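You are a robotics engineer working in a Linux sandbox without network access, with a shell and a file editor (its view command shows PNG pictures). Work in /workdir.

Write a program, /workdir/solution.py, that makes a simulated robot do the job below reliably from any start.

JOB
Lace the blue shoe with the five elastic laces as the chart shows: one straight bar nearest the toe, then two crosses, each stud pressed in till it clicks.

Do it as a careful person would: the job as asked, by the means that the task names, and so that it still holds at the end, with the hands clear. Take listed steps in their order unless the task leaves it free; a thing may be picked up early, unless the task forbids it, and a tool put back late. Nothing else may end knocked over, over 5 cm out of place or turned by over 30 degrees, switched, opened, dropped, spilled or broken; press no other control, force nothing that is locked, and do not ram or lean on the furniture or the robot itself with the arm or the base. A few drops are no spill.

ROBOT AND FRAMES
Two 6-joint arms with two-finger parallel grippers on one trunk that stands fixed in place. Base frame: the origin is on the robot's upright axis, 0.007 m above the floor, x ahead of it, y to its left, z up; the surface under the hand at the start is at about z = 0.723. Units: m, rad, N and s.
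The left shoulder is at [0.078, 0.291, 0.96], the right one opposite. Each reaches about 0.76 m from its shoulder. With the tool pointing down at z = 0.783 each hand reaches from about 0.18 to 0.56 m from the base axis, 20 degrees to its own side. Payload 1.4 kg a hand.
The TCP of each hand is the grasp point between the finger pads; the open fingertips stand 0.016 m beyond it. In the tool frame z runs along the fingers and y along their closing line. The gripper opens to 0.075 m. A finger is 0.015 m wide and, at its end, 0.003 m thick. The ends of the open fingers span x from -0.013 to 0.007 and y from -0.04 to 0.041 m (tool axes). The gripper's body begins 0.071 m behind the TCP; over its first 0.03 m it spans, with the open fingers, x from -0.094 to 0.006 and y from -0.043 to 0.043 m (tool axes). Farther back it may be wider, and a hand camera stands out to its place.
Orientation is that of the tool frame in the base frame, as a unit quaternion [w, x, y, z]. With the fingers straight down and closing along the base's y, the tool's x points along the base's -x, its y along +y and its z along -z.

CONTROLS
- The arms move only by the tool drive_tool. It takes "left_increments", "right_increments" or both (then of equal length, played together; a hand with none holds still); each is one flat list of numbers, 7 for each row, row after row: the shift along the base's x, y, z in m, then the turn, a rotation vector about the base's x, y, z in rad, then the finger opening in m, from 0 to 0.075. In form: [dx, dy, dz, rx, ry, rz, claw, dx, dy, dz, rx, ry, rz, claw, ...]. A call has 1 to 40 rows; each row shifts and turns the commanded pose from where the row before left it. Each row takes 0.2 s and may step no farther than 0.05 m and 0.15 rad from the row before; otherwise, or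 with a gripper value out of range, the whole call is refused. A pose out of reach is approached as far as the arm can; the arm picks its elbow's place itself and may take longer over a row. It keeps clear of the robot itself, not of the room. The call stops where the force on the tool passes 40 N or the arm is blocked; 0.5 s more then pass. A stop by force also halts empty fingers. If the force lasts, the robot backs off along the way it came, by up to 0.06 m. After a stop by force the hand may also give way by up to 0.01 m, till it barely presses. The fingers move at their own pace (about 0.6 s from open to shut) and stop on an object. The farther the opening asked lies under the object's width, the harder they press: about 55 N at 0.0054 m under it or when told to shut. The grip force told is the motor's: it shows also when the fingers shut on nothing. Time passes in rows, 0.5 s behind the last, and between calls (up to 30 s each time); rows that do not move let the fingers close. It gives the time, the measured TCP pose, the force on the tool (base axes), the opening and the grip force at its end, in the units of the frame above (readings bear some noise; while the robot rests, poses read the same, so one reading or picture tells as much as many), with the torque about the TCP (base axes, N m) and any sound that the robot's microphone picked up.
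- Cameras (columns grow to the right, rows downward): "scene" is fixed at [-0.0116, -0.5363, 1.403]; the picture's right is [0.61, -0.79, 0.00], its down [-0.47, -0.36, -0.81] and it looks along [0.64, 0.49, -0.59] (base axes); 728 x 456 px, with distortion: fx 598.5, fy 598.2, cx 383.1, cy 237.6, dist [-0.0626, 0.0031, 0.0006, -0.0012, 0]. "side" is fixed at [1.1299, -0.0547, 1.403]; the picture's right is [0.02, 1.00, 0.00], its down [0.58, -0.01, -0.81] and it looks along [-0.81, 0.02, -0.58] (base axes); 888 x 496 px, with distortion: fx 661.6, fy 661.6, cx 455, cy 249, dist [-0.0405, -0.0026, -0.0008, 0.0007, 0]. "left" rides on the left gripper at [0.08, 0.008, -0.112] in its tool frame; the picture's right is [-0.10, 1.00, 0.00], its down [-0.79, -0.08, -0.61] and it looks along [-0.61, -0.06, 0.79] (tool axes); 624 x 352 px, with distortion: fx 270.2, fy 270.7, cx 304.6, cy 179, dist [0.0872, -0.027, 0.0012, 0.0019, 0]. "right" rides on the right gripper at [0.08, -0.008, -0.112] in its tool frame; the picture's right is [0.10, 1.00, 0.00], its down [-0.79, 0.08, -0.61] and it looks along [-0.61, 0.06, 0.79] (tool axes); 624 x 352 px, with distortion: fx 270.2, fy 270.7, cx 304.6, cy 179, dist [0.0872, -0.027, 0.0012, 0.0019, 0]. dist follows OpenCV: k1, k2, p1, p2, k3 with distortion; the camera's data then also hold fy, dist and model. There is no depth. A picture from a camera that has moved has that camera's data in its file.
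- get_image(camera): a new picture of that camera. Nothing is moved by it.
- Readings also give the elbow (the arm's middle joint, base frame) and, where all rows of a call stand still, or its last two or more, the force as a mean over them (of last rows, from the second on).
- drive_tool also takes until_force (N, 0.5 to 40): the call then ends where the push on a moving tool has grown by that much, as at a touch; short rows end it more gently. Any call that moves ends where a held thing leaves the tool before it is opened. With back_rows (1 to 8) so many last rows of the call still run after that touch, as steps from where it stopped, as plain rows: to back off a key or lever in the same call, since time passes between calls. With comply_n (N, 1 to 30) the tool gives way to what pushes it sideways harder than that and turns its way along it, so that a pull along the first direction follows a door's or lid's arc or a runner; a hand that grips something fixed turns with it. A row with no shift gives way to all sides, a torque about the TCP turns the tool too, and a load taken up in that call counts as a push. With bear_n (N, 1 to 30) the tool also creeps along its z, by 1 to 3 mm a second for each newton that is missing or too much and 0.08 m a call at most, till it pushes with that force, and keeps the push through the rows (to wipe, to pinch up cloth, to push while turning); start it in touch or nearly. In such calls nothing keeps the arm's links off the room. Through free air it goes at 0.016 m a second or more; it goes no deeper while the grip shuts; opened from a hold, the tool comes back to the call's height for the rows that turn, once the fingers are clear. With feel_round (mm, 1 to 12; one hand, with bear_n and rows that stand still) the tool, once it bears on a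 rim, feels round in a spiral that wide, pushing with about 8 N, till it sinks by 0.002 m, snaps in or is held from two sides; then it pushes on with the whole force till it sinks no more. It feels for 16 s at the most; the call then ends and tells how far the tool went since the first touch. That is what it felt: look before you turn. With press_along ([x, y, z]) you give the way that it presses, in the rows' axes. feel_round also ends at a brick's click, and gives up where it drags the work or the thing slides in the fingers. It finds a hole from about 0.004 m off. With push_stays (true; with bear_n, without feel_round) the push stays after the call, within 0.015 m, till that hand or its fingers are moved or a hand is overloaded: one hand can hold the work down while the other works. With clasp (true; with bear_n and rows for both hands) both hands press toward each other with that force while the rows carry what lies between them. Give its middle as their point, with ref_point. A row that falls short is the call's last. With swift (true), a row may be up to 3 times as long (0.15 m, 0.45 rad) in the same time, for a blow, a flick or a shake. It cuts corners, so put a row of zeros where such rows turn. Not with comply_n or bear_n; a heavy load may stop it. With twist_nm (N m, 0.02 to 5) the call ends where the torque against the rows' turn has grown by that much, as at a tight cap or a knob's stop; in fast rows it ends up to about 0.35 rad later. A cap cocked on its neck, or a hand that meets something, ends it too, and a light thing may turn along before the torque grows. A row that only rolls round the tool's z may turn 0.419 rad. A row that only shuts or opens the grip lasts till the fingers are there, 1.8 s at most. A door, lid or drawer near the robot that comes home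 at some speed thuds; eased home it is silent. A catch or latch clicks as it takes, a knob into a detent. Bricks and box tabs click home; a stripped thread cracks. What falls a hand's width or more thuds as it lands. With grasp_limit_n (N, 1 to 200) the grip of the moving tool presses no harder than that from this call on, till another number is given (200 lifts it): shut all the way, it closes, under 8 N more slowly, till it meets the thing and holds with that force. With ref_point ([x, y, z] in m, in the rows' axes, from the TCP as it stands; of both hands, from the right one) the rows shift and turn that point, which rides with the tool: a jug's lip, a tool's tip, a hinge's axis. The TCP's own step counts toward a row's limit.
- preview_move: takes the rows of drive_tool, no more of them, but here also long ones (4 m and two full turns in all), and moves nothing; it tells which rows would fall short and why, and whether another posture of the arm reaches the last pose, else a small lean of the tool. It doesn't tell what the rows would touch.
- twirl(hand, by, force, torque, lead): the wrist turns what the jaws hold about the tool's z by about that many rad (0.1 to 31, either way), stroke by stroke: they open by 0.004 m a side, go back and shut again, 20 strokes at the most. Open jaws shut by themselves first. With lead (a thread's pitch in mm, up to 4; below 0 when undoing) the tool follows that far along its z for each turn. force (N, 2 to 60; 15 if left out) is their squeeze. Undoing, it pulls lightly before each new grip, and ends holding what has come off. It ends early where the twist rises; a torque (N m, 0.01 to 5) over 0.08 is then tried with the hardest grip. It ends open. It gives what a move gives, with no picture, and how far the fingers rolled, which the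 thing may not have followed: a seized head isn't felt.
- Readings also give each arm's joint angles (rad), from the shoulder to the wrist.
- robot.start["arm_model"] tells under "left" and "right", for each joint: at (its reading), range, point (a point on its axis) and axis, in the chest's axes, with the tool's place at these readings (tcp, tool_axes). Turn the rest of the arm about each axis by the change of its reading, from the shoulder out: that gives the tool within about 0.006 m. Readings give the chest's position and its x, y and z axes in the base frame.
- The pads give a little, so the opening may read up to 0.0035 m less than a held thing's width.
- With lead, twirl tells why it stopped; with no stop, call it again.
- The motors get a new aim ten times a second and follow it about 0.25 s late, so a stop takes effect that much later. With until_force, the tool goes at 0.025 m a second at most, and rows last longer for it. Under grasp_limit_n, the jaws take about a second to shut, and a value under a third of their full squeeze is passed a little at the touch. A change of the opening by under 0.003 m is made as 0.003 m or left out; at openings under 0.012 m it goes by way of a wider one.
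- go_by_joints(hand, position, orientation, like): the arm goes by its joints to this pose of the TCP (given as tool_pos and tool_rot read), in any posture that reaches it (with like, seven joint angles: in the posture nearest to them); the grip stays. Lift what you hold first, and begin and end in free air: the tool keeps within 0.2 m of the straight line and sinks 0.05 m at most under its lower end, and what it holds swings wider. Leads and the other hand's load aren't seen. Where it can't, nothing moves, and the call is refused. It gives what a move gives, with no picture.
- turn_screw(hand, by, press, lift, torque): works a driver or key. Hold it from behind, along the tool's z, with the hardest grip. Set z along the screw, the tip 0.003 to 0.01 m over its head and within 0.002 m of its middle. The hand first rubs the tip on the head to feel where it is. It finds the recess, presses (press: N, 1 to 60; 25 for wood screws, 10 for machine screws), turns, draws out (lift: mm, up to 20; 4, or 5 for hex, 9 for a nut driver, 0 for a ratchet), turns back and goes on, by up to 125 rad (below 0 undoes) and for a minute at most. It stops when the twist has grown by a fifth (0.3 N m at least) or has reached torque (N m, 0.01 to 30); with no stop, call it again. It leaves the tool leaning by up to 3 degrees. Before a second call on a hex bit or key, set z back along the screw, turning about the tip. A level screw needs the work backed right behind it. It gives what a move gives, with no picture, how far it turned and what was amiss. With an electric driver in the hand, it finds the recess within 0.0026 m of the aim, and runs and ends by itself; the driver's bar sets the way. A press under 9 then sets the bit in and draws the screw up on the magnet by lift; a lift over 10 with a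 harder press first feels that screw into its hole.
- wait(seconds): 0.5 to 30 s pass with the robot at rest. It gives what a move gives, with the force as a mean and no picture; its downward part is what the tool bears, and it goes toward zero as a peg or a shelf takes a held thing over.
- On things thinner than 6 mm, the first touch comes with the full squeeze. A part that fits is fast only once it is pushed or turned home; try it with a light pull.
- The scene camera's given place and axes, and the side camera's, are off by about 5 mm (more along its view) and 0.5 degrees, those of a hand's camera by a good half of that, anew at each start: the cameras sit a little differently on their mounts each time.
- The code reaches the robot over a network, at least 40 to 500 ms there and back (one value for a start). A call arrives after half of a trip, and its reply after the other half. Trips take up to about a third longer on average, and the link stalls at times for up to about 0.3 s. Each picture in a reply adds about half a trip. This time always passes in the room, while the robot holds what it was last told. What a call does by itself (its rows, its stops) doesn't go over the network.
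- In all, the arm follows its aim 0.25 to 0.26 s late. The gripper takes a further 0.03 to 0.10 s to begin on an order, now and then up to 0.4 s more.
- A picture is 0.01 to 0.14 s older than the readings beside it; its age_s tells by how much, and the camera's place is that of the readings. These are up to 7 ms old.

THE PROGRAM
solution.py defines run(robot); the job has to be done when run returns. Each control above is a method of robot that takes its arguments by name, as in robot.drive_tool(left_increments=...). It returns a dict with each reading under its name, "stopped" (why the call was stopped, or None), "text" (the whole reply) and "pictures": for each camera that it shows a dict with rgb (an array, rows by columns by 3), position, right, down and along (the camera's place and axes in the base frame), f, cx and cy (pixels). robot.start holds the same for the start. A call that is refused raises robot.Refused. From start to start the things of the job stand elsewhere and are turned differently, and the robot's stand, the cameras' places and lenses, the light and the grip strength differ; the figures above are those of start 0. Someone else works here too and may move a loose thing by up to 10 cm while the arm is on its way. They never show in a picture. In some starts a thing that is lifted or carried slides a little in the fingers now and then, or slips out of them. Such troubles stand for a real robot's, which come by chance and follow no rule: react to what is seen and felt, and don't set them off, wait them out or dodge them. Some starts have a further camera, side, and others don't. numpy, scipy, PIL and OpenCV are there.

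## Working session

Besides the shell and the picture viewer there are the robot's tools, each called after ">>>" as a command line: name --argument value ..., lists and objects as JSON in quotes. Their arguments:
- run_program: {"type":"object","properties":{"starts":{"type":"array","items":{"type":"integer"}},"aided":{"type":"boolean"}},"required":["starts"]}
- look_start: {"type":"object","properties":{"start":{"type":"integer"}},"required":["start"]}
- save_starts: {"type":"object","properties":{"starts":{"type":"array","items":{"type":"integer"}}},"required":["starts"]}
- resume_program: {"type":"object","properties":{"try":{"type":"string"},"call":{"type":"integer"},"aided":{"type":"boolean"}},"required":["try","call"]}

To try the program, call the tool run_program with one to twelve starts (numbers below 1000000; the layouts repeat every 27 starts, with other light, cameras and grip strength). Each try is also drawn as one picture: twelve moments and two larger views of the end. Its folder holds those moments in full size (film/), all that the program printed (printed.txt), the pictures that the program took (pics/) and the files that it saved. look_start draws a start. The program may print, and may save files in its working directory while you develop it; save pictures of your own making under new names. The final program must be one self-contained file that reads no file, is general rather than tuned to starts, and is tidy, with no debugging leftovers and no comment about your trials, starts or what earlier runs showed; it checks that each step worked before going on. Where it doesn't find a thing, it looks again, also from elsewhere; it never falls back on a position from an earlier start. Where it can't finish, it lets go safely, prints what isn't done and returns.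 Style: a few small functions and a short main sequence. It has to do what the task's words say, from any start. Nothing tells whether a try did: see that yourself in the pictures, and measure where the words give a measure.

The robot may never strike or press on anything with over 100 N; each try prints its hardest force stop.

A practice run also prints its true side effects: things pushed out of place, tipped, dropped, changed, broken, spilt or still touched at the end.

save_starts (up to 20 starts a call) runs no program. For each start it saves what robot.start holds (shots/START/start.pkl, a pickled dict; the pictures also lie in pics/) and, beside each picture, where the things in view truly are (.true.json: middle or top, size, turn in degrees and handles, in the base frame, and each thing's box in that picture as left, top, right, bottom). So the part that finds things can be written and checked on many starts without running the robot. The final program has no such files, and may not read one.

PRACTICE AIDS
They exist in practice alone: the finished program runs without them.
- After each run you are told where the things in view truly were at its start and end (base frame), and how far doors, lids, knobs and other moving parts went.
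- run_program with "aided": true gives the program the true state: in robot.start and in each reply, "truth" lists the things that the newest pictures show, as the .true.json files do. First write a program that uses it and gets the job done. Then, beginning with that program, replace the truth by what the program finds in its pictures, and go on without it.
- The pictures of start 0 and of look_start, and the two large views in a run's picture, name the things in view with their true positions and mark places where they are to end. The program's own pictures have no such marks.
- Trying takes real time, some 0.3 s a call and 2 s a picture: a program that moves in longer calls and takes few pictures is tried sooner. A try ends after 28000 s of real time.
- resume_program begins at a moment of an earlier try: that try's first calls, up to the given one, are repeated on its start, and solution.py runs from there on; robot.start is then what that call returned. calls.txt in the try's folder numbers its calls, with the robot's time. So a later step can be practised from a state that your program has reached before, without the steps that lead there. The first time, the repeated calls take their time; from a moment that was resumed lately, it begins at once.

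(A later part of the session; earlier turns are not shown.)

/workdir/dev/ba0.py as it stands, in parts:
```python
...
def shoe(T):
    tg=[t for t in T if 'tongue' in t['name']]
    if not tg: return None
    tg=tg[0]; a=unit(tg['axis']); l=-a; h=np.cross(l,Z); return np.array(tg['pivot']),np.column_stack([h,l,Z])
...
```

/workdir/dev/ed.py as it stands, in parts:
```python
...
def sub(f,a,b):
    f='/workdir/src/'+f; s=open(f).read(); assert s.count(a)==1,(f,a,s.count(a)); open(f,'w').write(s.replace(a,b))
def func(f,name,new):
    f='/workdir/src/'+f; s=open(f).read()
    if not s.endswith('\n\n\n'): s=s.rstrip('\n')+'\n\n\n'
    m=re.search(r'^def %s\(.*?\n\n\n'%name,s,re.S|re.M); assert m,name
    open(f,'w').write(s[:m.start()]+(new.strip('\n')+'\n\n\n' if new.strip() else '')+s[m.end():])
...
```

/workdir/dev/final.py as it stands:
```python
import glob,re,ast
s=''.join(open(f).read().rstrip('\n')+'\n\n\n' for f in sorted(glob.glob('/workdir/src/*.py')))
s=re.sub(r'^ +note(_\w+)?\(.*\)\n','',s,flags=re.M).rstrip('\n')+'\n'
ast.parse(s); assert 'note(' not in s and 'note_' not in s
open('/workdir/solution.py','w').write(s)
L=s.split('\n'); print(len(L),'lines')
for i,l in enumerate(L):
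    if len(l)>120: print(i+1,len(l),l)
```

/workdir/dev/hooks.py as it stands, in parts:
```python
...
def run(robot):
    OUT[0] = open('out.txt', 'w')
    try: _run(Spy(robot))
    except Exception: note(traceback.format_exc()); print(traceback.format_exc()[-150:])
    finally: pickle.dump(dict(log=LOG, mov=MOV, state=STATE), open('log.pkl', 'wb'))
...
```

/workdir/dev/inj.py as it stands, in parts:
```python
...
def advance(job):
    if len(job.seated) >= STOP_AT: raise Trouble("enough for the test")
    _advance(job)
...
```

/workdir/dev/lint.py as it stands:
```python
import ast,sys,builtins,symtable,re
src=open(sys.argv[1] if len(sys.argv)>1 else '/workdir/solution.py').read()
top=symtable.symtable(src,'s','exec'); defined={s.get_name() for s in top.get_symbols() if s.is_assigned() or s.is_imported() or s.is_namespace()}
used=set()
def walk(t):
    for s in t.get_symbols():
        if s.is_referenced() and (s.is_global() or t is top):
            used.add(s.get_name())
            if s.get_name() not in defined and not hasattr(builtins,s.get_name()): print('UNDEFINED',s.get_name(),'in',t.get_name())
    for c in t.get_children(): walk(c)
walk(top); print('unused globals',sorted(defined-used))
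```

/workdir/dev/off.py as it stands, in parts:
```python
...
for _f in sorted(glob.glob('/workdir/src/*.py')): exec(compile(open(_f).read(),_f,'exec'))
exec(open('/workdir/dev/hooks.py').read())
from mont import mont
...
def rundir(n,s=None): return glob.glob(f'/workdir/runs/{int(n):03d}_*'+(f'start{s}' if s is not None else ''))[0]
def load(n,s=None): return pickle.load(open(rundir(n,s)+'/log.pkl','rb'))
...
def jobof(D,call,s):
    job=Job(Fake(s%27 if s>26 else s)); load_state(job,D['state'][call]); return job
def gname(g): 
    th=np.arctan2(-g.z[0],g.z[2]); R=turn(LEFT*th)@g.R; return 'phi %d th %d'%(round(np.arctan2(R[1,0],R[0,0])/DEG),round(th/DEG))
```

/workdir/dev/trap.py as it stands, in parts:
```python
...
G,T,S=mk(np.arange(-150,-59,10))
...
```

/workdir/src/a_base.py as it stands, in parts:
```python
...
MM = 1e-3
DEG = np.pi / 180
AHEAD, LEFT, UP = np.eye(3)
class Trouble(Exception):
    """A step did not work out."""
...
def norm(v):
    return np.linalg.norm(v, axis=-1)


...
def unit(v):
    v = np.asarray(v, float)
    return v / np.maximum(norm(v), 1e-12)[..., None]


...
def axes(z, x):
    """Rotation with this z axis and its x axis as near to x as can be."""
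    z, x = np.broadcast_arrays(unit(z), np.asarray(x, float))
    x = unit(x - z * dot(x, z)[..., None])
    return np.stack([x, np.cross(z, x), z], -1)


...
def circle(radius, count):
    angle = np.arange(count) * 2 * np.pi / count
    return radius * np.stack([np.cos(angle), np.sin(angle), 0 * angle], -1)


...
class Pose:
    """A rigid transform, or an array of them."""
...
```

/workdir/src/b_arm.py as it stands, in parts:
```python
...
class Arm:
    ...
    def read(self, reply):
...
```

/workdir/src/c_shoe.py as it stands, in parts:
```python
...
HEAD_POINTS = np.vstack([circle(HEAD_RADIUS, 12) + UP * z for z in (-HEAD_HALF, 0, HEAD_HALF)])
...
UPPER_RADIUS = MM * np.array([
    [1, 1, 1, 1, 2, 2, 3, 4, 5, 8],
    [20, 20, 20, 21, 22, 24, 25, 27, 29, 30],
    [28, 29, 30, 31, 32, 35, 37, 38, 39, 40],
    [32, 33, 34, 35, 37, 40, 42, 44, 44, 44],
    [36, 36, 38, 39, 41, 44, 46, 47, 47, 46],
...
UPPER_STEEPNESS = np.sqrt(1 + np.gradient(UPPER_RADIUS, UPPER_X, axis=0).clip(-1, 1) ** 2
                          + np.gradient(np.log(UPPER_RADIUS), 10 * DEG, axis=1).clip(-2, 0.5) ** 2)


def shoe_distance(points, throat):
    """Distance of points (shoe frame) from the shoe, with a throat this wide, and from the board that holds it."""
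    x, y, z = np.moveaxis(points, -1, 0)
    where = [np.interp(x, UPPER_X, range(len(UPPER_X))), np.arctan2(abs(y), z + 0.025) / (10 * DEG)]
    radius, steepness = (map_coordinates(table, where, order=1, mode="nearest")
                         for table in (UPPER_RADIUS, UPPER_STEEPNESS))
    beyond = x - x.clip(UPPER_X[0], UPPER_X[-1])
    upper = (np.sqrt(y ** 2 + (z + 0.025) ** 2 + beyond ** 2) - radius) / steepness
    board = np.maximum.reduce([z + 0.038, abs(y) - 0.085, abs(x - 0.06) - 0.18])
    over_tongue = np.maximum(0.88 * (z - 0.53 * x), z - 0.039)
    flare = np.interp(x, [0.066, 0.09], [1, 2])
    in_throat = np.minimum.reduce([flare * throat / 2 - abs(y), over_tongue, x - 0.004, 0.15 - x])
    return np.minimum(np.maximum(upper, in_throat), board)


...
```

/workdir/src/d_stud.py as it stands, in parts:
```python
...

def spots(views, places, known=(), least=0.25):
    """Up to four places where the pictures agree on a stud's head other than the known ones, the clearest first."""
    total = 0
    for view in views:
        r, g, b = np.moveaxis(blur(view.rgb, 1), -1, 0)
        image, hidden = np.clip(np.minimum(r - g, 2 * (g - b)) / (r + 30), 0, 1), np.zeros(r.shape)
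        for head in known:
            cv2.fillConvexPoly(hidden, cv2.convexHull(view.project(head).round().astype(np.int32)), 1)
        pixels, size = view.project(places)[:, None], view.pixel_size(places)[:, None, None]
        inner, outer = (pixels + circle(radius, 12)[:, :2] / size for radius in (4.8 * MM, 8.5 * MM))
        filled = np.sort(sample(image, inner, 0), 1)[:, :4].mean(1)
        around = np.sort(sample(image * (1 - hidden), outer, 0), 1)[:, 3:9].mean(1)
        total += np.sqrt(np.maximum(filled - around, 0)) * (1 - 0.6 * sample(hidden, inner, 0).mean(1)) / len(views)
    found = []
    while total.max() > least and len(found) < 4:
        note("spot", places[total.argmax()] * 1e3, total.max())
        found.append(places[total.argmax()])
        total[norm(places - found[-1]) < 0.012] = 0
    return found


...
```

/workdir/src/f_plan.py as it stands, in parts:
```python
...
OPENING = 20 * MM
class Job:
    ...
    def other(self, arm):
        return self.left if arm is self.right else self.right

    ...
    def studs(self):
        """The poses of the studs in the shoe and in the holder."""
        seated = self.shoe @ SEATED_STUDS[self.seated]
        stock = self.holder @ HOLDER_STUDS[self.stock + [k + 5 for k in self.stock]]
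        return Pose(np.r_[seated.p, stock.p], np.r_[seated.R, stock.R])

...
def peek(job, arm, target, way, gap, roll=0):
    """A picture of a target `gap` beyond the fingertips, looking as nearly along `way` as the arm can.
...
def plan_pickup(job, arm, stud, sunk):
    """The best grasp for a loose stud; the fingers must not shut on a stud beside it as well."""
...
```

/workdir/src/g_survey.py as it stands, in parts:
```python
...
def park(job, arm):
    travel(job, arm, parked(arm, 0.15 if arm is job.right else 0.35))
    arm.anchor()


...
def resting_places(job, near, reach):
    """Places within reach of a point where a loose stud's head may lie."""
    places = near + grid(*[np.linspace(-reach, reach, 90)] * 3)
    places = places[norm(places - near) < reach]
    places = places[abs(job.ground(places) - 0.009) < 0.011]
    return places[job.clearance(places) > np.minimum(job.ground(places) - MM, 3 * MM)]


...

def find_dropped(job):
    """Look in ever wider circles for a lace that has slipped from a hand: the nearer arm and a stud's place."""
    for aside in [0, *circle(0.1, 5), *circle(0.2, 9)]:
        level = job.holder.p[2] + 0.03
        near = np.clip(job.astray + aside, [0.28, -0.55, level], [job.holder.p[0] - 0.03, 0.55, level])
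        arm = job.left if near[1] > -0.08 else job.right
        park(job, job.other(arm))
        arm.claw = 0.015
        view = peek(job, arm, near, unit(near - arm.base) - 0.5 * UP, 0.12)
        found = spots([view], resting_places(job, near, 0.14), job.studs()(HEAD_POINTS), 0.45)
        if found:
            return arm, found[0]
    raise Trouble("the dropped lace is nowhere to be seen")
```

View /workdir/v/a.jpg

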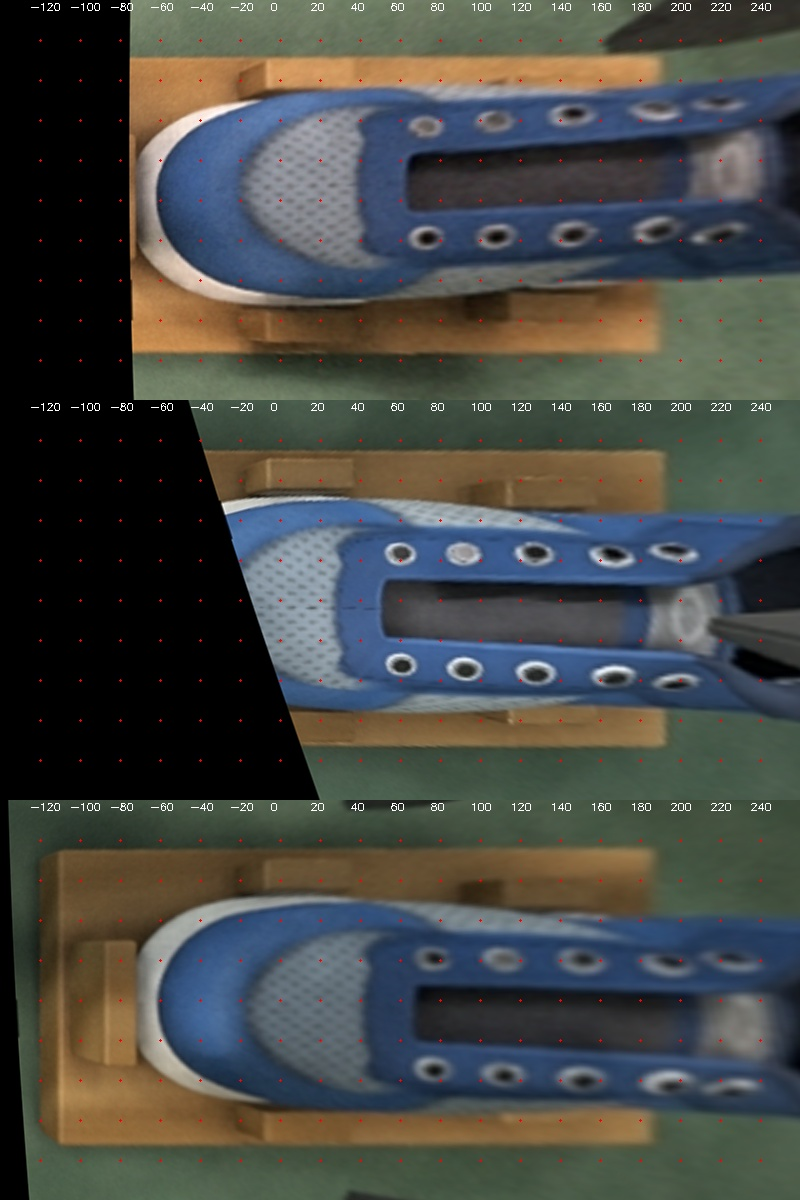

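```bash
cd /workdir && cat > /tmp/e.py <<'EOF'
exec(open('/workdir/dev/ed.py').read())
sub('c_shoe.py','''                          + np.gradient(np.log(UPPER_RADIUS), 10 * DEG, axis=1).clip(-2, 0.5) ** 2)
''','''                          + np.gradient(np.log(UPPER_RADIUS), 10 * DEG, axis=1).clip(-2, 0.5) ** 2)

# Boxes round the board, the sole and the stops beside it: middle x, half length, half width, top.
UNDER_SHOE = MM * np.array([(60, 180, 85, -58), (60, 160, 48, -38), (12, 26, 72, -38), (133, 27, 62, -38)])
''')
sub('c_shoe.py','''    board = np.maximum.reduce([z + 0.038, abs(y) - 0.085, abs(x - 0.06) - 0.18])
''','''    board = np.minimum.reduce([np.maximum(np.maximum(abs(x - middle) - long, abs(y) - wide), z - top)
                               for middle, long, wide, top in UNDER_SHOE])
''')
sub('d_stud.py','def spots(views, places, known=(), least=0.25):','def spots(views, places, known=(), least=0.25, apart=0.012):')
sub('d_stud.py','total[norm(places - found[-1]) < 0.012] = 0','total[norm(places - found[-1]) < apart] = 0')
func('g_survey.py','find_dropped','''
def find_dropped(job):
    """Look in ever wider circles for a lace that has slipped from a hand: the nearer arm and a stud's place.

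    Of its two studs, that is the one that was not tried last.
    """
    for aside in [0, *circle(0.1, 5), *circle(0.2, 9)]:
        level = job.holder.p[2] + 0.03
        near = np.clip(job.astray + aside, [0.28, -0.55, level], [job.holder.p[0] - 0.03, 0.55, level])
        arm = job.left if near[1] > -0.08 else job.right
        park(job, job.other(arm))
        arm.claw = 0.015
        view = peek(job, arm, near, unit(near - arm.base) - 0.5 * UP, 0.12)
        found = spots([view], resting_places(job, near, 0.14), job.studs()(HEAD_POINTS), 0.45, 0.035)
        if found:
            job.astray = max(found[:2], key=lambda place: norm(place - job.astray))
            return arm, job.astray
    raise Trouble("the dropped lace is nowhere to be seen")
''')
s=open('/workdir/dev/inj.py').read().replace('raise Trouble("enough for the test")','raise RuntimeError("test done")'); open('/workdir/dev/inj.py','w').write(s)
s=open('/workdir/dev/hooks.py').read().replace('print(traceback.format_exc()[-150:])','print(traceback.format_exc().strip().split("\\n")[-1])'); open('/workdir/dev/hooks.py','w').write(s)
EOF
python /tmp/e.py; cat > /tmp/c.py <<'EOF'
exec(open('/workdir/dev/off.py').read())
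OUT[0]=open('/dev/null','w'); FINE=UNDER_SHOE; COARSE=MM*np.array([(60,180,85,-38)]); n=0; tt=[0,0]
for r,s in ((58,20006),(58,20004),(59,20025),(59,20017),(56,330),(59,20015)):
    D=load(r,s)
    for b in open(rundir(r,s)+'/out.txt').read().split('==== STATE ')[1:]:
        L=re.findall(r'^loose \[(.*?)\] \[(.*?)\] \[(.*?)\] (\S+)',b,re.M)
        if not L: continue
        p,z,x=[np.array(v.split(),float) for v in L[-1][:3]]
        if z[2]<-0.8: continue
        job=jobof(D,int(b.split()[0]),s); job.right.claw=OPENING; stud=job.shoe@Pose(p*MM,axes(z,x)); G=[]
        if s==330: job.seated=[5,0,7,1,6,2]+job.seated
        for k,UNDER_SHOE in enumerate((COARSE,FINE)):
            t=time.time(); G.append(plan_pickup(job,job.right,stud,0)); tt[k]+=time.time()-t
        n+=1
        if not np.allclose(G[0].R,G[1].R): print(s,b.split()[0],p,gname(G[0]),'->',gname(G[1]))
print(n,tt)
EOF
timeout 550 python /tmp/c.py; dev/mk.sh dev/inj.py
```

```text
20025 215 [ 23.63 -34.2   20.88] phi 60 th 55 -> phi 60 th 50
20015 339 [ 30.67 -34.81  21.62] phi 105 th -95 -> phi 105 th -100
42 [109.63617014884949, 109.81587338447571]
```

>>> run_program --starts '[107,108,109,111,112,114,115,116,117]' --aided true

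```text
start 107: the program ran to its end; ended at 573 s after 241 calls; force stops 0; side effects: none; picture: runs/060_start107/film.png
truly, at the start (base frame, m): orange elastic lace middle [0.639, 0.11, 0.75]; lace stud middle [0.611, 0.121, 0.75], turned -112.0 degrees; lace stud middle [0.668, 0.098, 0.75], turned 68.0 degrees; orange elastic lace middle [0.624, 0.071, 0.75]; lace stud middle [0.595, 0.082, 0.75], turned -112.0 degrees; lace stud middle [0.653, 0.059, 0.75], turned 68.0 degrees; orange elastic lace middle [0.608, 0.032, 0.75]; lace stud middle [0.579, 0.043, 0.75], turned -112.0 degrees; lace stud middle [0.637, 0.02, 0.75], turned 68.0 degrees; orange elastic lace middle [0.593, -0.007, 0.75]; lace stud middle [0.564, 0.004, 0.75], turned -112.0 degrees; lace stud middle [0.622, -0.019, 0.75], turned 68.0 degrees; orange elastic lace middle [0.577, -0.046, 0.75]; lace stud middle [0.548, -0.035, 0.75], turned -112.0 degrees; lace stud middle [0.606, -0.058, 0.75], turned 68.0 degrees; blue shoe tongue middle [0.444, -0.406, 0.834], turned to -6.5 degrees (shut -43.0, open 0.0)
truly, at the end (base frame, m): orange elastic lace middle [0.639, 0.11, 0.75]; lace stud middle [0.61, 0.121, 0.75], turned -112.0 degrees; lace stud middle [0.668, 0.098, 0.75], turned 68.0 degrees; orange elastic lace middle [0.405, -0.394, 0.826]; lace stud middle [0.409, -0.37, 0.829], turned -166.0 degrees; lace stud middle [0.395, -0.412, 0.829], turned -21.0 degrees; orange elastic lace middle [0.608, 0.031, 0.75]; lace stud middle [0.579, 0.043, 0.75], turned -112.0 degrees; lace stud middle [0.637, 0.02, 0.75], turned 68.0 degrees; orange elastic lace middle [0.593, -0.008, 0.75]; lace stud middle [0.564, 0.004, 0.75], turned -112.0 degrees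; lace stud middle [0.621, -0.019, 0.75], turned 68.0 degrees; orange elastic lace middle [0.577, -0.047, 0.75]; lace stud middle [0.548, -0.035, 0.75], turned -112.0 degrees; lace stud middle [0.606, -0.058, 0.75], turned 68.0 degrees; blue shoe tongue middle [0.447, -0.406, 0.834], turned to -6.5 degrees (shut -43.0, open 0.0)
truly, parts that move: blue shoe tongue turns from -43 (shut) to 0 (open) degrees: -6.5 at the start, -6.5 to -6.5 on the way, -6.5 at the end
MODE ('lay_across', 'right', 1)
Taking a new grip: slipped (injected).
Trying again: the loose stud cannot be made out.
RuntimeError: test done

start 108: the program ran to its end; ended at 590 s after 234 calls; force stops 0; side effects: none; picture: runs/060_start108/film.png
truly, at the start (base frame, m): orange elastic lace middle [0.536, 0.136, 0.75]; lace stud middle [0.506, 0.136, 0.75], turned -90.0 degrees; lace stud middle [0.567, 0.136, 0.75], turned 90.0 degrees; orange elastic lace middle [0.537, 0.094, 0.75]; lace stud middle [0.506, 0.094, 0.75], turned -90.0 degrees; lace stud middle [0.568, 0.094, 0.75], turned 90.0 degrees; orange elastic lace middle [0.537, 0.052, 0.75]; lace stud middle [0.506, 0.052, 0.75], turned -90.0 degrees; lace stud middle [0.568, 0.052, 0.75], turned 90.0 degrees; orange elastic lace middle [0.537, 0.01, 0.75]; lace stud middle [0.506, 0.01, 0.75], turned -90.0 degrees; lace stud middle [0.568, 0.01, 0.75], turned 90.0 degrees; orange elastic lace middle [0.537, -0.032, 0.75]; lace stud middle [0.506, -0.032, 0.75], turned -90.0 degrees; lace stud middle [0.568, -0.032, 0.75], turned 90.0 degrees; blue shoe tongue middle [0.508, -0.295, 0.834], turned to -6.5 degrees (shut -43.0, open 0.0)
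truly, at the end (base frame, m): orange elastic lace middle [0.467, -0.295, 0.827]; lace stud middle [0.463, -0.317, 0.828], turned 9.0 degrees; lace stud middle [0.462, -0.272, 0.828], turned -165.0 degrees; orange elastic lace middle [0.537, 0.094, 0.75]; lace stud middle [0.506, 0.094, 0.75], turned -90.0 degrees; lace stud middle [0.568, 0.094, 0.75], turned 90.0 degrees; orange elastic lace middle [0.537, 0.052, 0.75]; lace stud middle [0.506, 0.052, 0.75], turned -90.0 degrees; lace stud middle [0.568, 0.052, 0.75], turned 90.0 degrees; orange elastic lace middle [0.537, 0.01, 0.75]; lace stud middle [0.506, 0.01, 0.75], turned -90.0 degrees; lace stud middle [0.568, 0.01, 0.75], turned 90.0 degrees; orange elastic lace middle [0.537, -0.032, 0.75]; lace stud middle [0.506, -0.032, 0.75], turned -90.0 degrees; lace stud middle [0.568, -0.032, 0.75], turned 90.0 degrees; blue shoe tongue middle [0.51, -0.294, 0.834], turned to -6.6 degrees (shut -43.0, open 0.0)
truly, parts that move: blue shoe tongue turns from -43 (shut) to 0 (open) degrees: -6.5 at the start, -6.6 to -6.5 on the way, -6.6 at the end
MODE ('hover', 'right', 0.7)
Taking a new grip: slipped (injected).
RuntimeError: test done

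start 109: the program ran to its end; ended at 533 s after 217 calls; force stops 0; side effects: none; picture: runs/060_start109/film.png
truly, at the start (base frame, m): orange elastic lace middle [0.642, 0.134, 0.739]; lace stud middle [0.613, 0.146, 0.739], turned -112.0 degrees; lace stud middle [0.671, 0.122, 0.739], turned 68.0 degrees; orange elastic lace middle [0.626, 0.095, 0.739]; lace stud middle [0.597, 0.107, 0.739], turned -112.0 degrees; lace stud middle [0.655, 0.084, 0.739], turned 68.0 degrees; orange elastic lace middle [0.61, 0.056, 0.739]; lace stud middle [0.582, 0.068, 0.739], turned -112.0 degrees; lace stud middle [0.639, 0.045, 0.739], turned 68.0 degrees; orange elastic lace middle [0.594, 0.017, 0.739]; lace stud middle [0.566, 0.029, 0.739], turned -112.0 degrees; lace stud middle [0.623, 0.006, 0.739], turned 68.0 degrees; orange elastic lace middle [0.579, -0.021, 0.739]; lace stud middle [0.55, -0.01, 0.739], turned -112.0 degrees; lace stud middle [0.607, -0.033, 0.739], turned 68.0 degrees; blue shoe tongue middle [0.504, -0.329, 0.823], turned to -6.5 degrees (shut -43.0, open 0.0)
truly, at the end (base frame, m): orange elastic lace middle [0.642, 0.134, 0.739]; lace stud middle [0.613, 0.146, 0.739], turned -112.0 degrees; lace stud middle [0.671, 0.122, 0.739], turned 68.0 degrees; orange elastic lace middle [0.626, 0.095, 0.739]; lace stud middle [0.597, 0.107, 0.739], turned -112.0 degrees; lace stud middle [0.655, 0.084, 0.739], turned 68.0 degrees; orange elastic lace middle [0.464, -0.324, 0.816]; lace stud middle [0.461, -0.302, 0.817], turned 174.0 degrees; lace stud middle [0.457, -0.347, 0.817], turned -5.0 degrees; orange elastic lace middle [0.594, 0.017, 0.739]; lace stud middle [0.566, 0.029, 0.739], turned -112.0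 degrees; lace stud middle [0.623, 0.006, 0.739], turned 68.0 degrees; orange elastic lace middle [0.579, -0.021, 0.739]; lace stud middle [0.55, -0.01, 0.739], turned -112.0 degrees; lace stud middle [0.607, -0.033, 0.739], turned 68.0 degrees; blue shoe tongue middle [0.506, -0.329, 0.823], turned to -6.5 degrees (shut -43.0, open 0.0)
truly, parts that move: blue shoe tongue turns from -43 (shut) to 0 (open) degrees: -6.5 at the start, -6.5 to -6.5 on the way, -6.5 at the end
MODE ('lift', 'left', 1)
Trying again: slipped (injected).
Trying again: there is no room for the right hand to get there.
RuntimeError: test done

start 111: the program ran to its end; ended at 523 s after 213 calls; force stops 0; side effects: none; picture: runs/060_start111/film.png
truly, at the start (base frame, m): orange elastic lace middle [0.633, 0.019, 0.742]; lace stud middle [0.603, 0.025, 0.742], turned -100.0 degrees; lace stud middle [0.664, 0.014, 0.742], turned 80.0 degrees; orange elastic lace middle [0.626, -0.022, 0.742]; lace stud middle [0.595, -0.017, 0.742], turned -100.0 degrees; lace stud middle [0.656, -0.028, 0.742], turned 80.0 degrees; orange elastic lace middle [0.618, -0.063, 0.742]; lace stud middle [0.588, -0.058, 0.742], turned -100.0 degrees; lace stud middle [0.649, -0.069, 0.742], turned 80.0 degrees; orange elastic lace middle [0.611, -0.105, 0.742]; lace stud middle [0.58, -0.099, 0.742], turned -100.0 degrees; lace stud middle [0.641, -0.11, 0.742], turned 80.0 degrees; orange elastic lace middle [0.603, -0.146, 0.742]; lace stud middle [0.573, -0.14, 0.742], turned -100.0 degrees; lace stud middle [0.634, -0.152, 0.742], turned 80.0 degrees; blue shoe tongue middle [0.456, -0.383, 0.826], turned to -6.5 degrees (shut -43.0, open 0.0)
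truly, at the end (base frame, m): orange elastic lace middle [0.413, -0.372, 0.822]; lace stud middle [0.413, -0.349, 0.82], turned 165.0 degrees; lace stud middle [0.402, -0.393, 0.82], turned -14.0 degrees; orange elastic lace middle [0.626, -0.022, 0.742]; lace stud middle [0.595, -0.017, 0.742], turned -100.0 degrees; lace stud middle [0.656, -0.028, 0.742], turned 80.0 degrees; orange elastic lace middle [0.618, -0.063, 0.742]; lace stud middle [0.588, -0.058, 0.742], turned -100.0 degrees; lace stud middle [0.649, -0.069, 0.742], turned 80.0 degrees; orange elastic lace middle [0.611, -0.105, 0.742]; lace stud middle [0.58, -0.099, 0.742], turned -100.0 degrees; lace stud middle [0.641, -0.11, 0.742], turned 80.0 degrees; orange elastic lace middle [0.603, -0.146, 0.742]; lace stud middle [0.573, -0.14, 0.742], turned -100.0 degrees; lace stud middle [0.634, -0.152, 0.742], turned 80.0 degrees; blue shoe tongue middle [0.454, -0.383, 0.826], turned to -6.5 degrees (shut -43.0, open 0.0)
truly, parts that move: blue shoe tongue turns from -43 (shut) to 0 (open) degrees: -6.5 at the start, -6.5 to -6.5 on the way, -6.5 at the end
MODE ('hand_over', 'left', 1)
Trying again: slipped (injected).
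RuntimeError: test done

start 112: the program ran to its end; ended at 661 s after 267 calls; force stops 0; side effects: none; picture: runs/060_start112/film.png
truly, at the start (base frame, m): orange elastic lace middle [0.565, 0.062, 0.754]; lace stud middle [0.534, 0.061, 0.754], turned -89.0 degrees; lace stud middle [0.596, 0.062, 0.754], turned 91.0 degrees; orange elastic lace middle [0.566, 0.02, 0.754]; lace stud middle [0.535, 0.019, 0.754], turned -89.0 degrees; lace stud middle [0.597, 0.02, 0.754], turned 91.0 degrees; orange elastic lace middle [0.567, -0.022, 0.754]; lace stud middle [0.536, -0.023, 0.754], turned -89.0 degrees; lace stud middle [0.598, -0.022, 0.754], turned 91.0 degrees; orange elastic lace middle [0.568, -0.064, 0.754]; lace stud middle [0.537, -0.065, 0.754], turned -89.0 degrees; lace stud middle [0.599, -0.064, 0.754], turned 91.0 degrees; orange elastic lace middle [0.569, -0.106, 0.754]; lace stud middle [0.538, -0.107, 0.754], turned -89.0 degrees; lace stud middle [0.6, -0.106, 0.754], turned 91.0 degrees; blue shoe tongue middle [0.413, -0.471, 0.838], turned to -6.5 degrees (shut -43.0, open 0.0)
truly, at the end (base frame, m): orange elastic lace middle [0.373, -0.454, 0.831]; lace stud middle [0.377, -0.43, 0.832], turned 156.0 degrees; lace stud middle [0.36, -0.472, 0.833], turned -21.0 degrees; orange elastic lace middle [0.566, 0.02, 0.754]; lace stud middle [0.535, 0.019, 0.754], turned -89.0 degrees; lace stud middle [0.597, 0.02, 0.754], turned 91.0 degrees; orange elastic lace middle [0.567, -0.022, 0.754]; lace stud middle [0.536, -0.023, 0.754], turned -89.0 degrees; lace stud middle [0.598, -0.022, 0.754], turned 91.0 degrees; orange elastic lace middle [0.568, -0.064, 0.754]; lace stud middle [0.537,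 -0.065, 0.754], turned -89.0 degrees; lace stud middle [0.599, -0.064, 0.754], turned 91.0 degrees; orange elastic lace middle [0.569, -0.106, 0.754]; lace stud middle [0.538, -0.107, 0.754], turned -89.0 degrees; lace stud middle [0.6, -0.106, 0.754], turned 91.0 degrees; blue shoe tongue middle [0.413, -0.469, 0.838], turned to -6.6 degrees (shut -43.0, open 0.0)
truly, parts that move: blue shoe tongue turns from -43 (shut) to 0 (open) degrees: -6.5 at the start, -6.6 to -6.5 on the way, -6.6 at the end
MODE ('lay_across', 'right', 0.3)
Taking a new grip: slipped (injected).
Taking a new grip: the peg keeps missing its eyelet.
RuntimeError: test done

start 114: the program ran to its end; ended at 517 s after 197 calls; force stops 0; side effects: none; picture: runs/060_start114/film.png
truly, at the start (base frame, m): orange elastic lace middle [0.601, 0.125, 0.744]; lace stud middle [0.57, 0.128, 0.744], turned -96.0 degrees; lace stud middle [0.632, 0.122, 0.744], turned 84.0 degrees; orange elastic lace middle [0.597, 0.083, 0.744]; lace stud middle [0.566, 0.087, 0.744], turned -96.0 degrees; lace stud middle [0.628, 0.08, 0.744], turned 84.0 degrees; orange elastic lace middle [0.593, 0.042, 0.744]; lace stud middle [0.562, 0.045, 0.744], turned -96.0 degrees; lace stud middle [0.623, 0.039, 0.744], turned 84.0 degrees; orange elastic lace middle [0.588, 0.0, 0.744]; lace stud middle [0.558, 0.003, 0.744], turned -96.0 degrees; lace stud middle [0.619, -0.003, 0.744], turned 84.0 degrees; orange elastic lace middle [0.584, -0.042, 0.744]; lace stud middle [0.554, -0.039, 0.744], turned -96.0 degrees; lace stud middle [0.615, -0.045, 0.744], turned 84.0 degrees; lace holder middle [0.593, 0.042, 0.734], turned -96.0 degrees
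truly, at the end (base frame, m): orange elastic lace middle [0.524, -0.319, 0.822]; lace stud middle [0.519, -0.342, 0.822], turned -10.0 degrees; lace stud middle [0.515, -0.297, 0.823], turned -139.0 degrees; orange elastic lace middle [0.597, 0.083, 0.744]; lace stud middle [0.566, 0.087, 0.744], turned -96.0 degrees; lace stud middle [0.628, 0.08, 0.744], turned 84.0 degrees; orange elastic lace middle [0.593, 0.042, 0.744]; lace stud middle [0.562, 0.045, 0.744], turned -96.0 degrees; lace stud middle [0.624, 0.039, 0.744], turned 84.0 degrees; orange elastic lace middle [0.589, 0.0, 0.744]; lace stud middle [0.558, 0.003, 0.744], turned -96.0 degrees; lace stud middle [0.619, -0.003, 0.744], turned 84.0 degrees; orange elastic lace middle [0.584, -0.042, 0.744]; lace stud middle [0.554, -0.039, 0.744], turned -96.0 degrees; lace stud middle [0.615, -0.045, 0.744], turned 84.0 degrees; blue shoe tongue middle [0.564, -0.316, 0.828], turned to -6.6 degrees (shut -43.0, open 0.0)
truly, parts that move: blue shoe tongue turns from -43 (shut) to 0 (open) degrees: -6.5 at the start, -6.6 to -6.5 on the way, -6.6 at the end
MODE ('lay_across', 'right', 0.6)
Taking a new grip: slipped (injected).
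RuntimeError: test done

start 115: the program ran to its end; ended at 452 s after 186 calls; force stops 0; side effects: none; picture: runs/060_start115/film.png
truly, at the start (base frame, m): orange elastic lace middle [0.585, -0.032, 0.746]; lace stud middle [0.554, -0.028, 0.746], turned -98.0 degrees; lace stud middle [0.616, -0.037, 0.746], turned 82.0 degrees; orange elastic lace middle [0.579, -0.074, 0.746]; lace stud middle [0.548, -0.069, 0.746], turned -98.0 degrees; lace stud middle [0.61, -0.078, 0.746], turned 82.0 degrees; orange elastic lace middle [0.573, -0.115, 0.746]; lace stud middle [0.542, -0.111, 0.746], turned -98.0 degrees; lace stud middle [0.604, -0.12, 0.746], turned 82.0 degrees; orange elastic lace middle [0.567, -0.157, 0.746]; lace stud middle [0.536, -0.152, 0.746], turned -98.0 degrees; lace stud middle [0.598, -0.161, 0.746], turned 82.0 degrees; orange elastic lace middle [0.561, -0.198, 0.746]; lace stud middle [0.53, -0.194, 0.746], turned -98.0 degrees; lace stud middle [0.592, -0.203, 0.746], turned 82.0 degrees; blue shoe tongue middle [0.456, -0.444, 0.83], turned to -6.5 degrees (shut -43.0, open 0.0)
truly, at the end (base frame, m): orange elastic lace middle [0.414, -0.438, 0.823]; lace stud middle [0.405, -0.458, 0.824], turned -25.0 degrees; lace stud middle [0.413, -0.414, 0.824], turned -179.0 degrees; orange elastic lace middle [0.578, -0.073, 0.746]; lace stud middle [0.548, -0.069, 0.746], turned -98.0 degrees; lace stud middle [0.609, -0.078, 0.746], turned 82.0 degrees; orange elastic lace middle [0.573, -0.115, 0.746]; lace stud middle [0.542, -0.111, 0.746], turned -98.0 degrees; lace stud middle [0.603, -0.119, 0.746], turned 82.0 degrees; orange elastic lace middle [0.567, -0.157, 0.746]; lace stud middle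 [0.536, -0.152, 0.746], turned -98.0 degrees; lace stud middle [0.597, -0.161, 0.746], turned 82.0 degrees; orange elastic lace middle [0.561, -0.198, 0.746]; lace stud middle [0.53, -0.194, 0.746], turned -98.0 degrees; lace stud middle [0.592, -0.202, 0.746], turned 82.0 degrees; blue shoe tongue middle [0.456, -0.445, 0.83], turned to -6.5 degrees (shut -43.0, open 0.0)
truly, parts that move: blue shoe tongue turns from -43 (shut) to 0 (open) degrees: -6.5 at the start, -6.5 to -6.5 on the way, -6.5 at the end
MODE ('lay_across', 'right', 0.75)
Taking a new grip: slipped (injected).
RuntimeError: test done

start 116: the program ran to its end; ended at 866 s after 352 calls; force stops 0; side effects: none; picture: runs/060_start116/film.png
truly, at the start (base frame, m): orange elastic lace middle [0.563, 0.218, 0.739]; lace stud middle [0.532, 0.217, 0.739], turned -89.0 degrees; lace stud middle [0.594, 0.218, 0.739], turned 91.0 degrees; orange elastic lace middle [0.563, 0.176, 0.739]; lace stud middle [0.532, 0.175, 0.739], turned -89.0 degrees; lace stud middle [0.594, 0.176, 0.739], turned 91.0 degrees; orange elastic lace middle [0.564, 0.134, 0.739]; lace stud middle [0.533, 0.133, 0.739], turned -89.0 degrees; lace stud middle [0.595, 0.134, 0.739], turned 91.0 degrees; orange elastic lace middle [0.564, 0.092, 0.739]; lace stud middle [0.533, 0.091, 0.739], turned -89.0 degrees; lace stud middle [0.595, 0.092, 0.739], turned 91.0 degrees; orange elastic lace middle [0.565, 0.05, 0.739]; lace stud middle [0.534, 0.049, 0.739], turned -89.0 degrees; lace stud middle [0.596, 0.05, 0.739], turned 91.0 degrees; blue shoe tongue middle [0.53, -0.332, 0.823], turned to -6.5 degrees (shut -43.0, open 0.0)
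truly, at the end (base frame, m): orange elastic lace middle [0.485, -0.342, 0.814]; lace stud middle [0.48, -0.319, 0.817], turned -167.0 degrees; lace stud middle [0.487, -0.363, 0.818], turned 5.0 degrees; orange elastic lace middle [0.563, 0.176, 0.739]; lace stud middle [0.532, 0.175, 0.739], turned -89.0 degrees; lace stud middle [0.594, 0.176, 0.739], turned 91.0 degrees; orange elastic lace middle [0.564, 0.134, 0.739]; lace stud middle [0.533, 0.133, 0.739], turned -89.0 degrees; lace stud middle [0.595, 0.134, 0.739], turned 91.0 degrees; orange elastic lace middle [0.564, 0.092, 0.739]; lace stud middle [0.533, 0.091, 0.739], turned -89.0 degrees; lace stud middle [0.595, 0.092, 0.739], turned 91.0 degrees; orange elastic lace middle [0.565, 0.05, 0.739]; lace stud middle [0.534, 0.049, 0.739], turned -89.0 degrees; lace stud middle [0.596, 0.05, 0.739], turned 91.0 degrees; blue shoe tongue middle [0.53, -0.334, 0.823], turned to -6.6 degrees (shut -43.0, open 0.0)
truly, parts that move: blue shoe tongue turns from -43 (shut) to 0 (open) degrees: -6.5 at the start, -6.6 to -6.5 on the way, -6.6 at the end
MODE ('lay_across', 'right', 1)
Taking a new grip: slipped (injected).
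Taking a new grip: the stud cannot be brought to its eyelet in this grip.
RuntimeError: test done

start 117: the program ran to its end; ended at 959 s after 358 calls; force stops 0; side effects: none; picture: runs/060_start117/film.png
truly, at the start (base frame, m): orange elastic lace middle [0.591, 0.048, 0.741]; lace stud middle [0.561, 0.056, 0.741], turned -105.0 degrees; lace stud middle [0.621, 0.04, 0.741], turned 75.0 degrees; orange elastic lace middle [0.58, 0.008, 0.741]; lace stud middle [0.55, 0.016, 0.741], turned -105.0 degrees; lace stud middle [0.61, 0.0, 0.741], turned 75.0 degrees; orange elastic lace middle [0.569, -0.033, 0.741]; lace stud middle [0.539, -0.025, 0.741], turned -105.0 degrees; lace stud middle [0.599, -0.041, 0.741], turned 75.0 degrees; orange elastic lace middle [0.559, -0.073, 0.741]; lace stud middle [0.529, -0.065, 0.741], turned -105.0 degrees; lace stud middle [0.588, -0.081, 0.741], turned 75.0 degrees; orange elastic lace middle [0.548, -0.114, 0.741]; lace stud middle [0.518, -0.106, 0.741], turned -105.0 degrees; lace stud middle [0.578, -0.122, 0.741], turned 75.0 degrees; blue shoe tongue middle [0.481, -0.408, 0.825], turned to -6.5 degrees (shut -43.0, open 0.0)
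truly, at the end (base frame, m): orange elastic lace middle [0.435, -0.393, 0.815]; lace stud middle [0.43, -0.415, 0.819], turned -10.0 degrees; lace stud middle [0.445, -0.373, 0.82], turned 127.0 degrees; orange elastic lace middle [0.58, 0.008, 0.741]; lace stud middle [0.55, 0.016, 0.741], turned -105.0 degrees; lace stud middle [0.61, 0.0, 0.741], turned 75.0 degrees; orange elastic lace middle [0.569, -0.033, 0.741]; lace stud middle [0.539, -0.025, 0.741], turned -105.0 degrees; lace stud middle [0.599, -0.041, 0.741], turned 75.0 degrees; orange elastic lace middle [0.558, -0.073, 0.741]; lace stud middle [0.529, -0.065, 0.741], turned -105.0 degrees; lace stud middle [0.588, -0.081, 0.741], turned 75.0 degrees; orange elastic lace middle [0.548, -0.114, 0.741]; lace stud middle [0.518, -0.106, 0.741], turned -105.0 degrees; lace stud middle [0.578, -0.122, 0.741], turned 75.0 degrees; blue shoe tongue middle [0.482, -0.41, 0.824], turned to -7.8 degrees (shut -43.0, open 0.0)
truly, parts that move: blue shoe tongue turns from -43 (shut) to 0 (open) degrees: -6.5 at the start, -14.1 to -6.5 on the way, -7.8 at the end
MODE ('hover', 'right', 0.7)
Taking a new grip: slipped (injected).
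Trying again: there is no room to look.
Taking a new grip: the stud cannot be brought to its eyelet in this grip.
Trying again: the right hand holds no stud.
RuntimeError: test done
```

```bash
cd /workdir && cp -r src bak/src_060 && python dev/final.py && python dev/lint.py; wc solution.py; ls src dev
```

```text
1635 lines
unused globals ['run']
 1634 10304 77054 solution.py
dev:
X0.npy
X1.npz
X2.npz
att.py
b.sh
ba0.py
ba1.py
ba2.py
bl.py
cost.npz
crops.py
e1.py
e2.py
e3.py
e4.py
ed.py
en.py
endv.py
final.py
fing.py
fl.py
fl2.py
fw.py
gv.py
ho.py
hooks.py
inj.py
k1.py
k2.py
k3.py
kin.npz
kin.pkl
lib0.py
lib1.py
lib2.py
lint.py
lo.py
long.py
loose.py
ls.py
lv.py
mk.sh
mont.py
ms.py
o.sh
off.py
pc.py
pick.py
pk.py
pr.py
rf.py
se.py
show.py
sq.py
st.py
sum.py
surf.py
tr.sh
trap.py
tv.py
two.py
views.pkl
wp.py
x0.py
x1.py
x2.py
x3.py
x4.py
x5.py
x6.py
xlay.py
xv.py
yw.py

src:
a_base.py
b_arm.py
c_shoe.py
d_stud.py
e_find.py
f_plan.py
g_survey.py
h_skills.py
i_main.py
```

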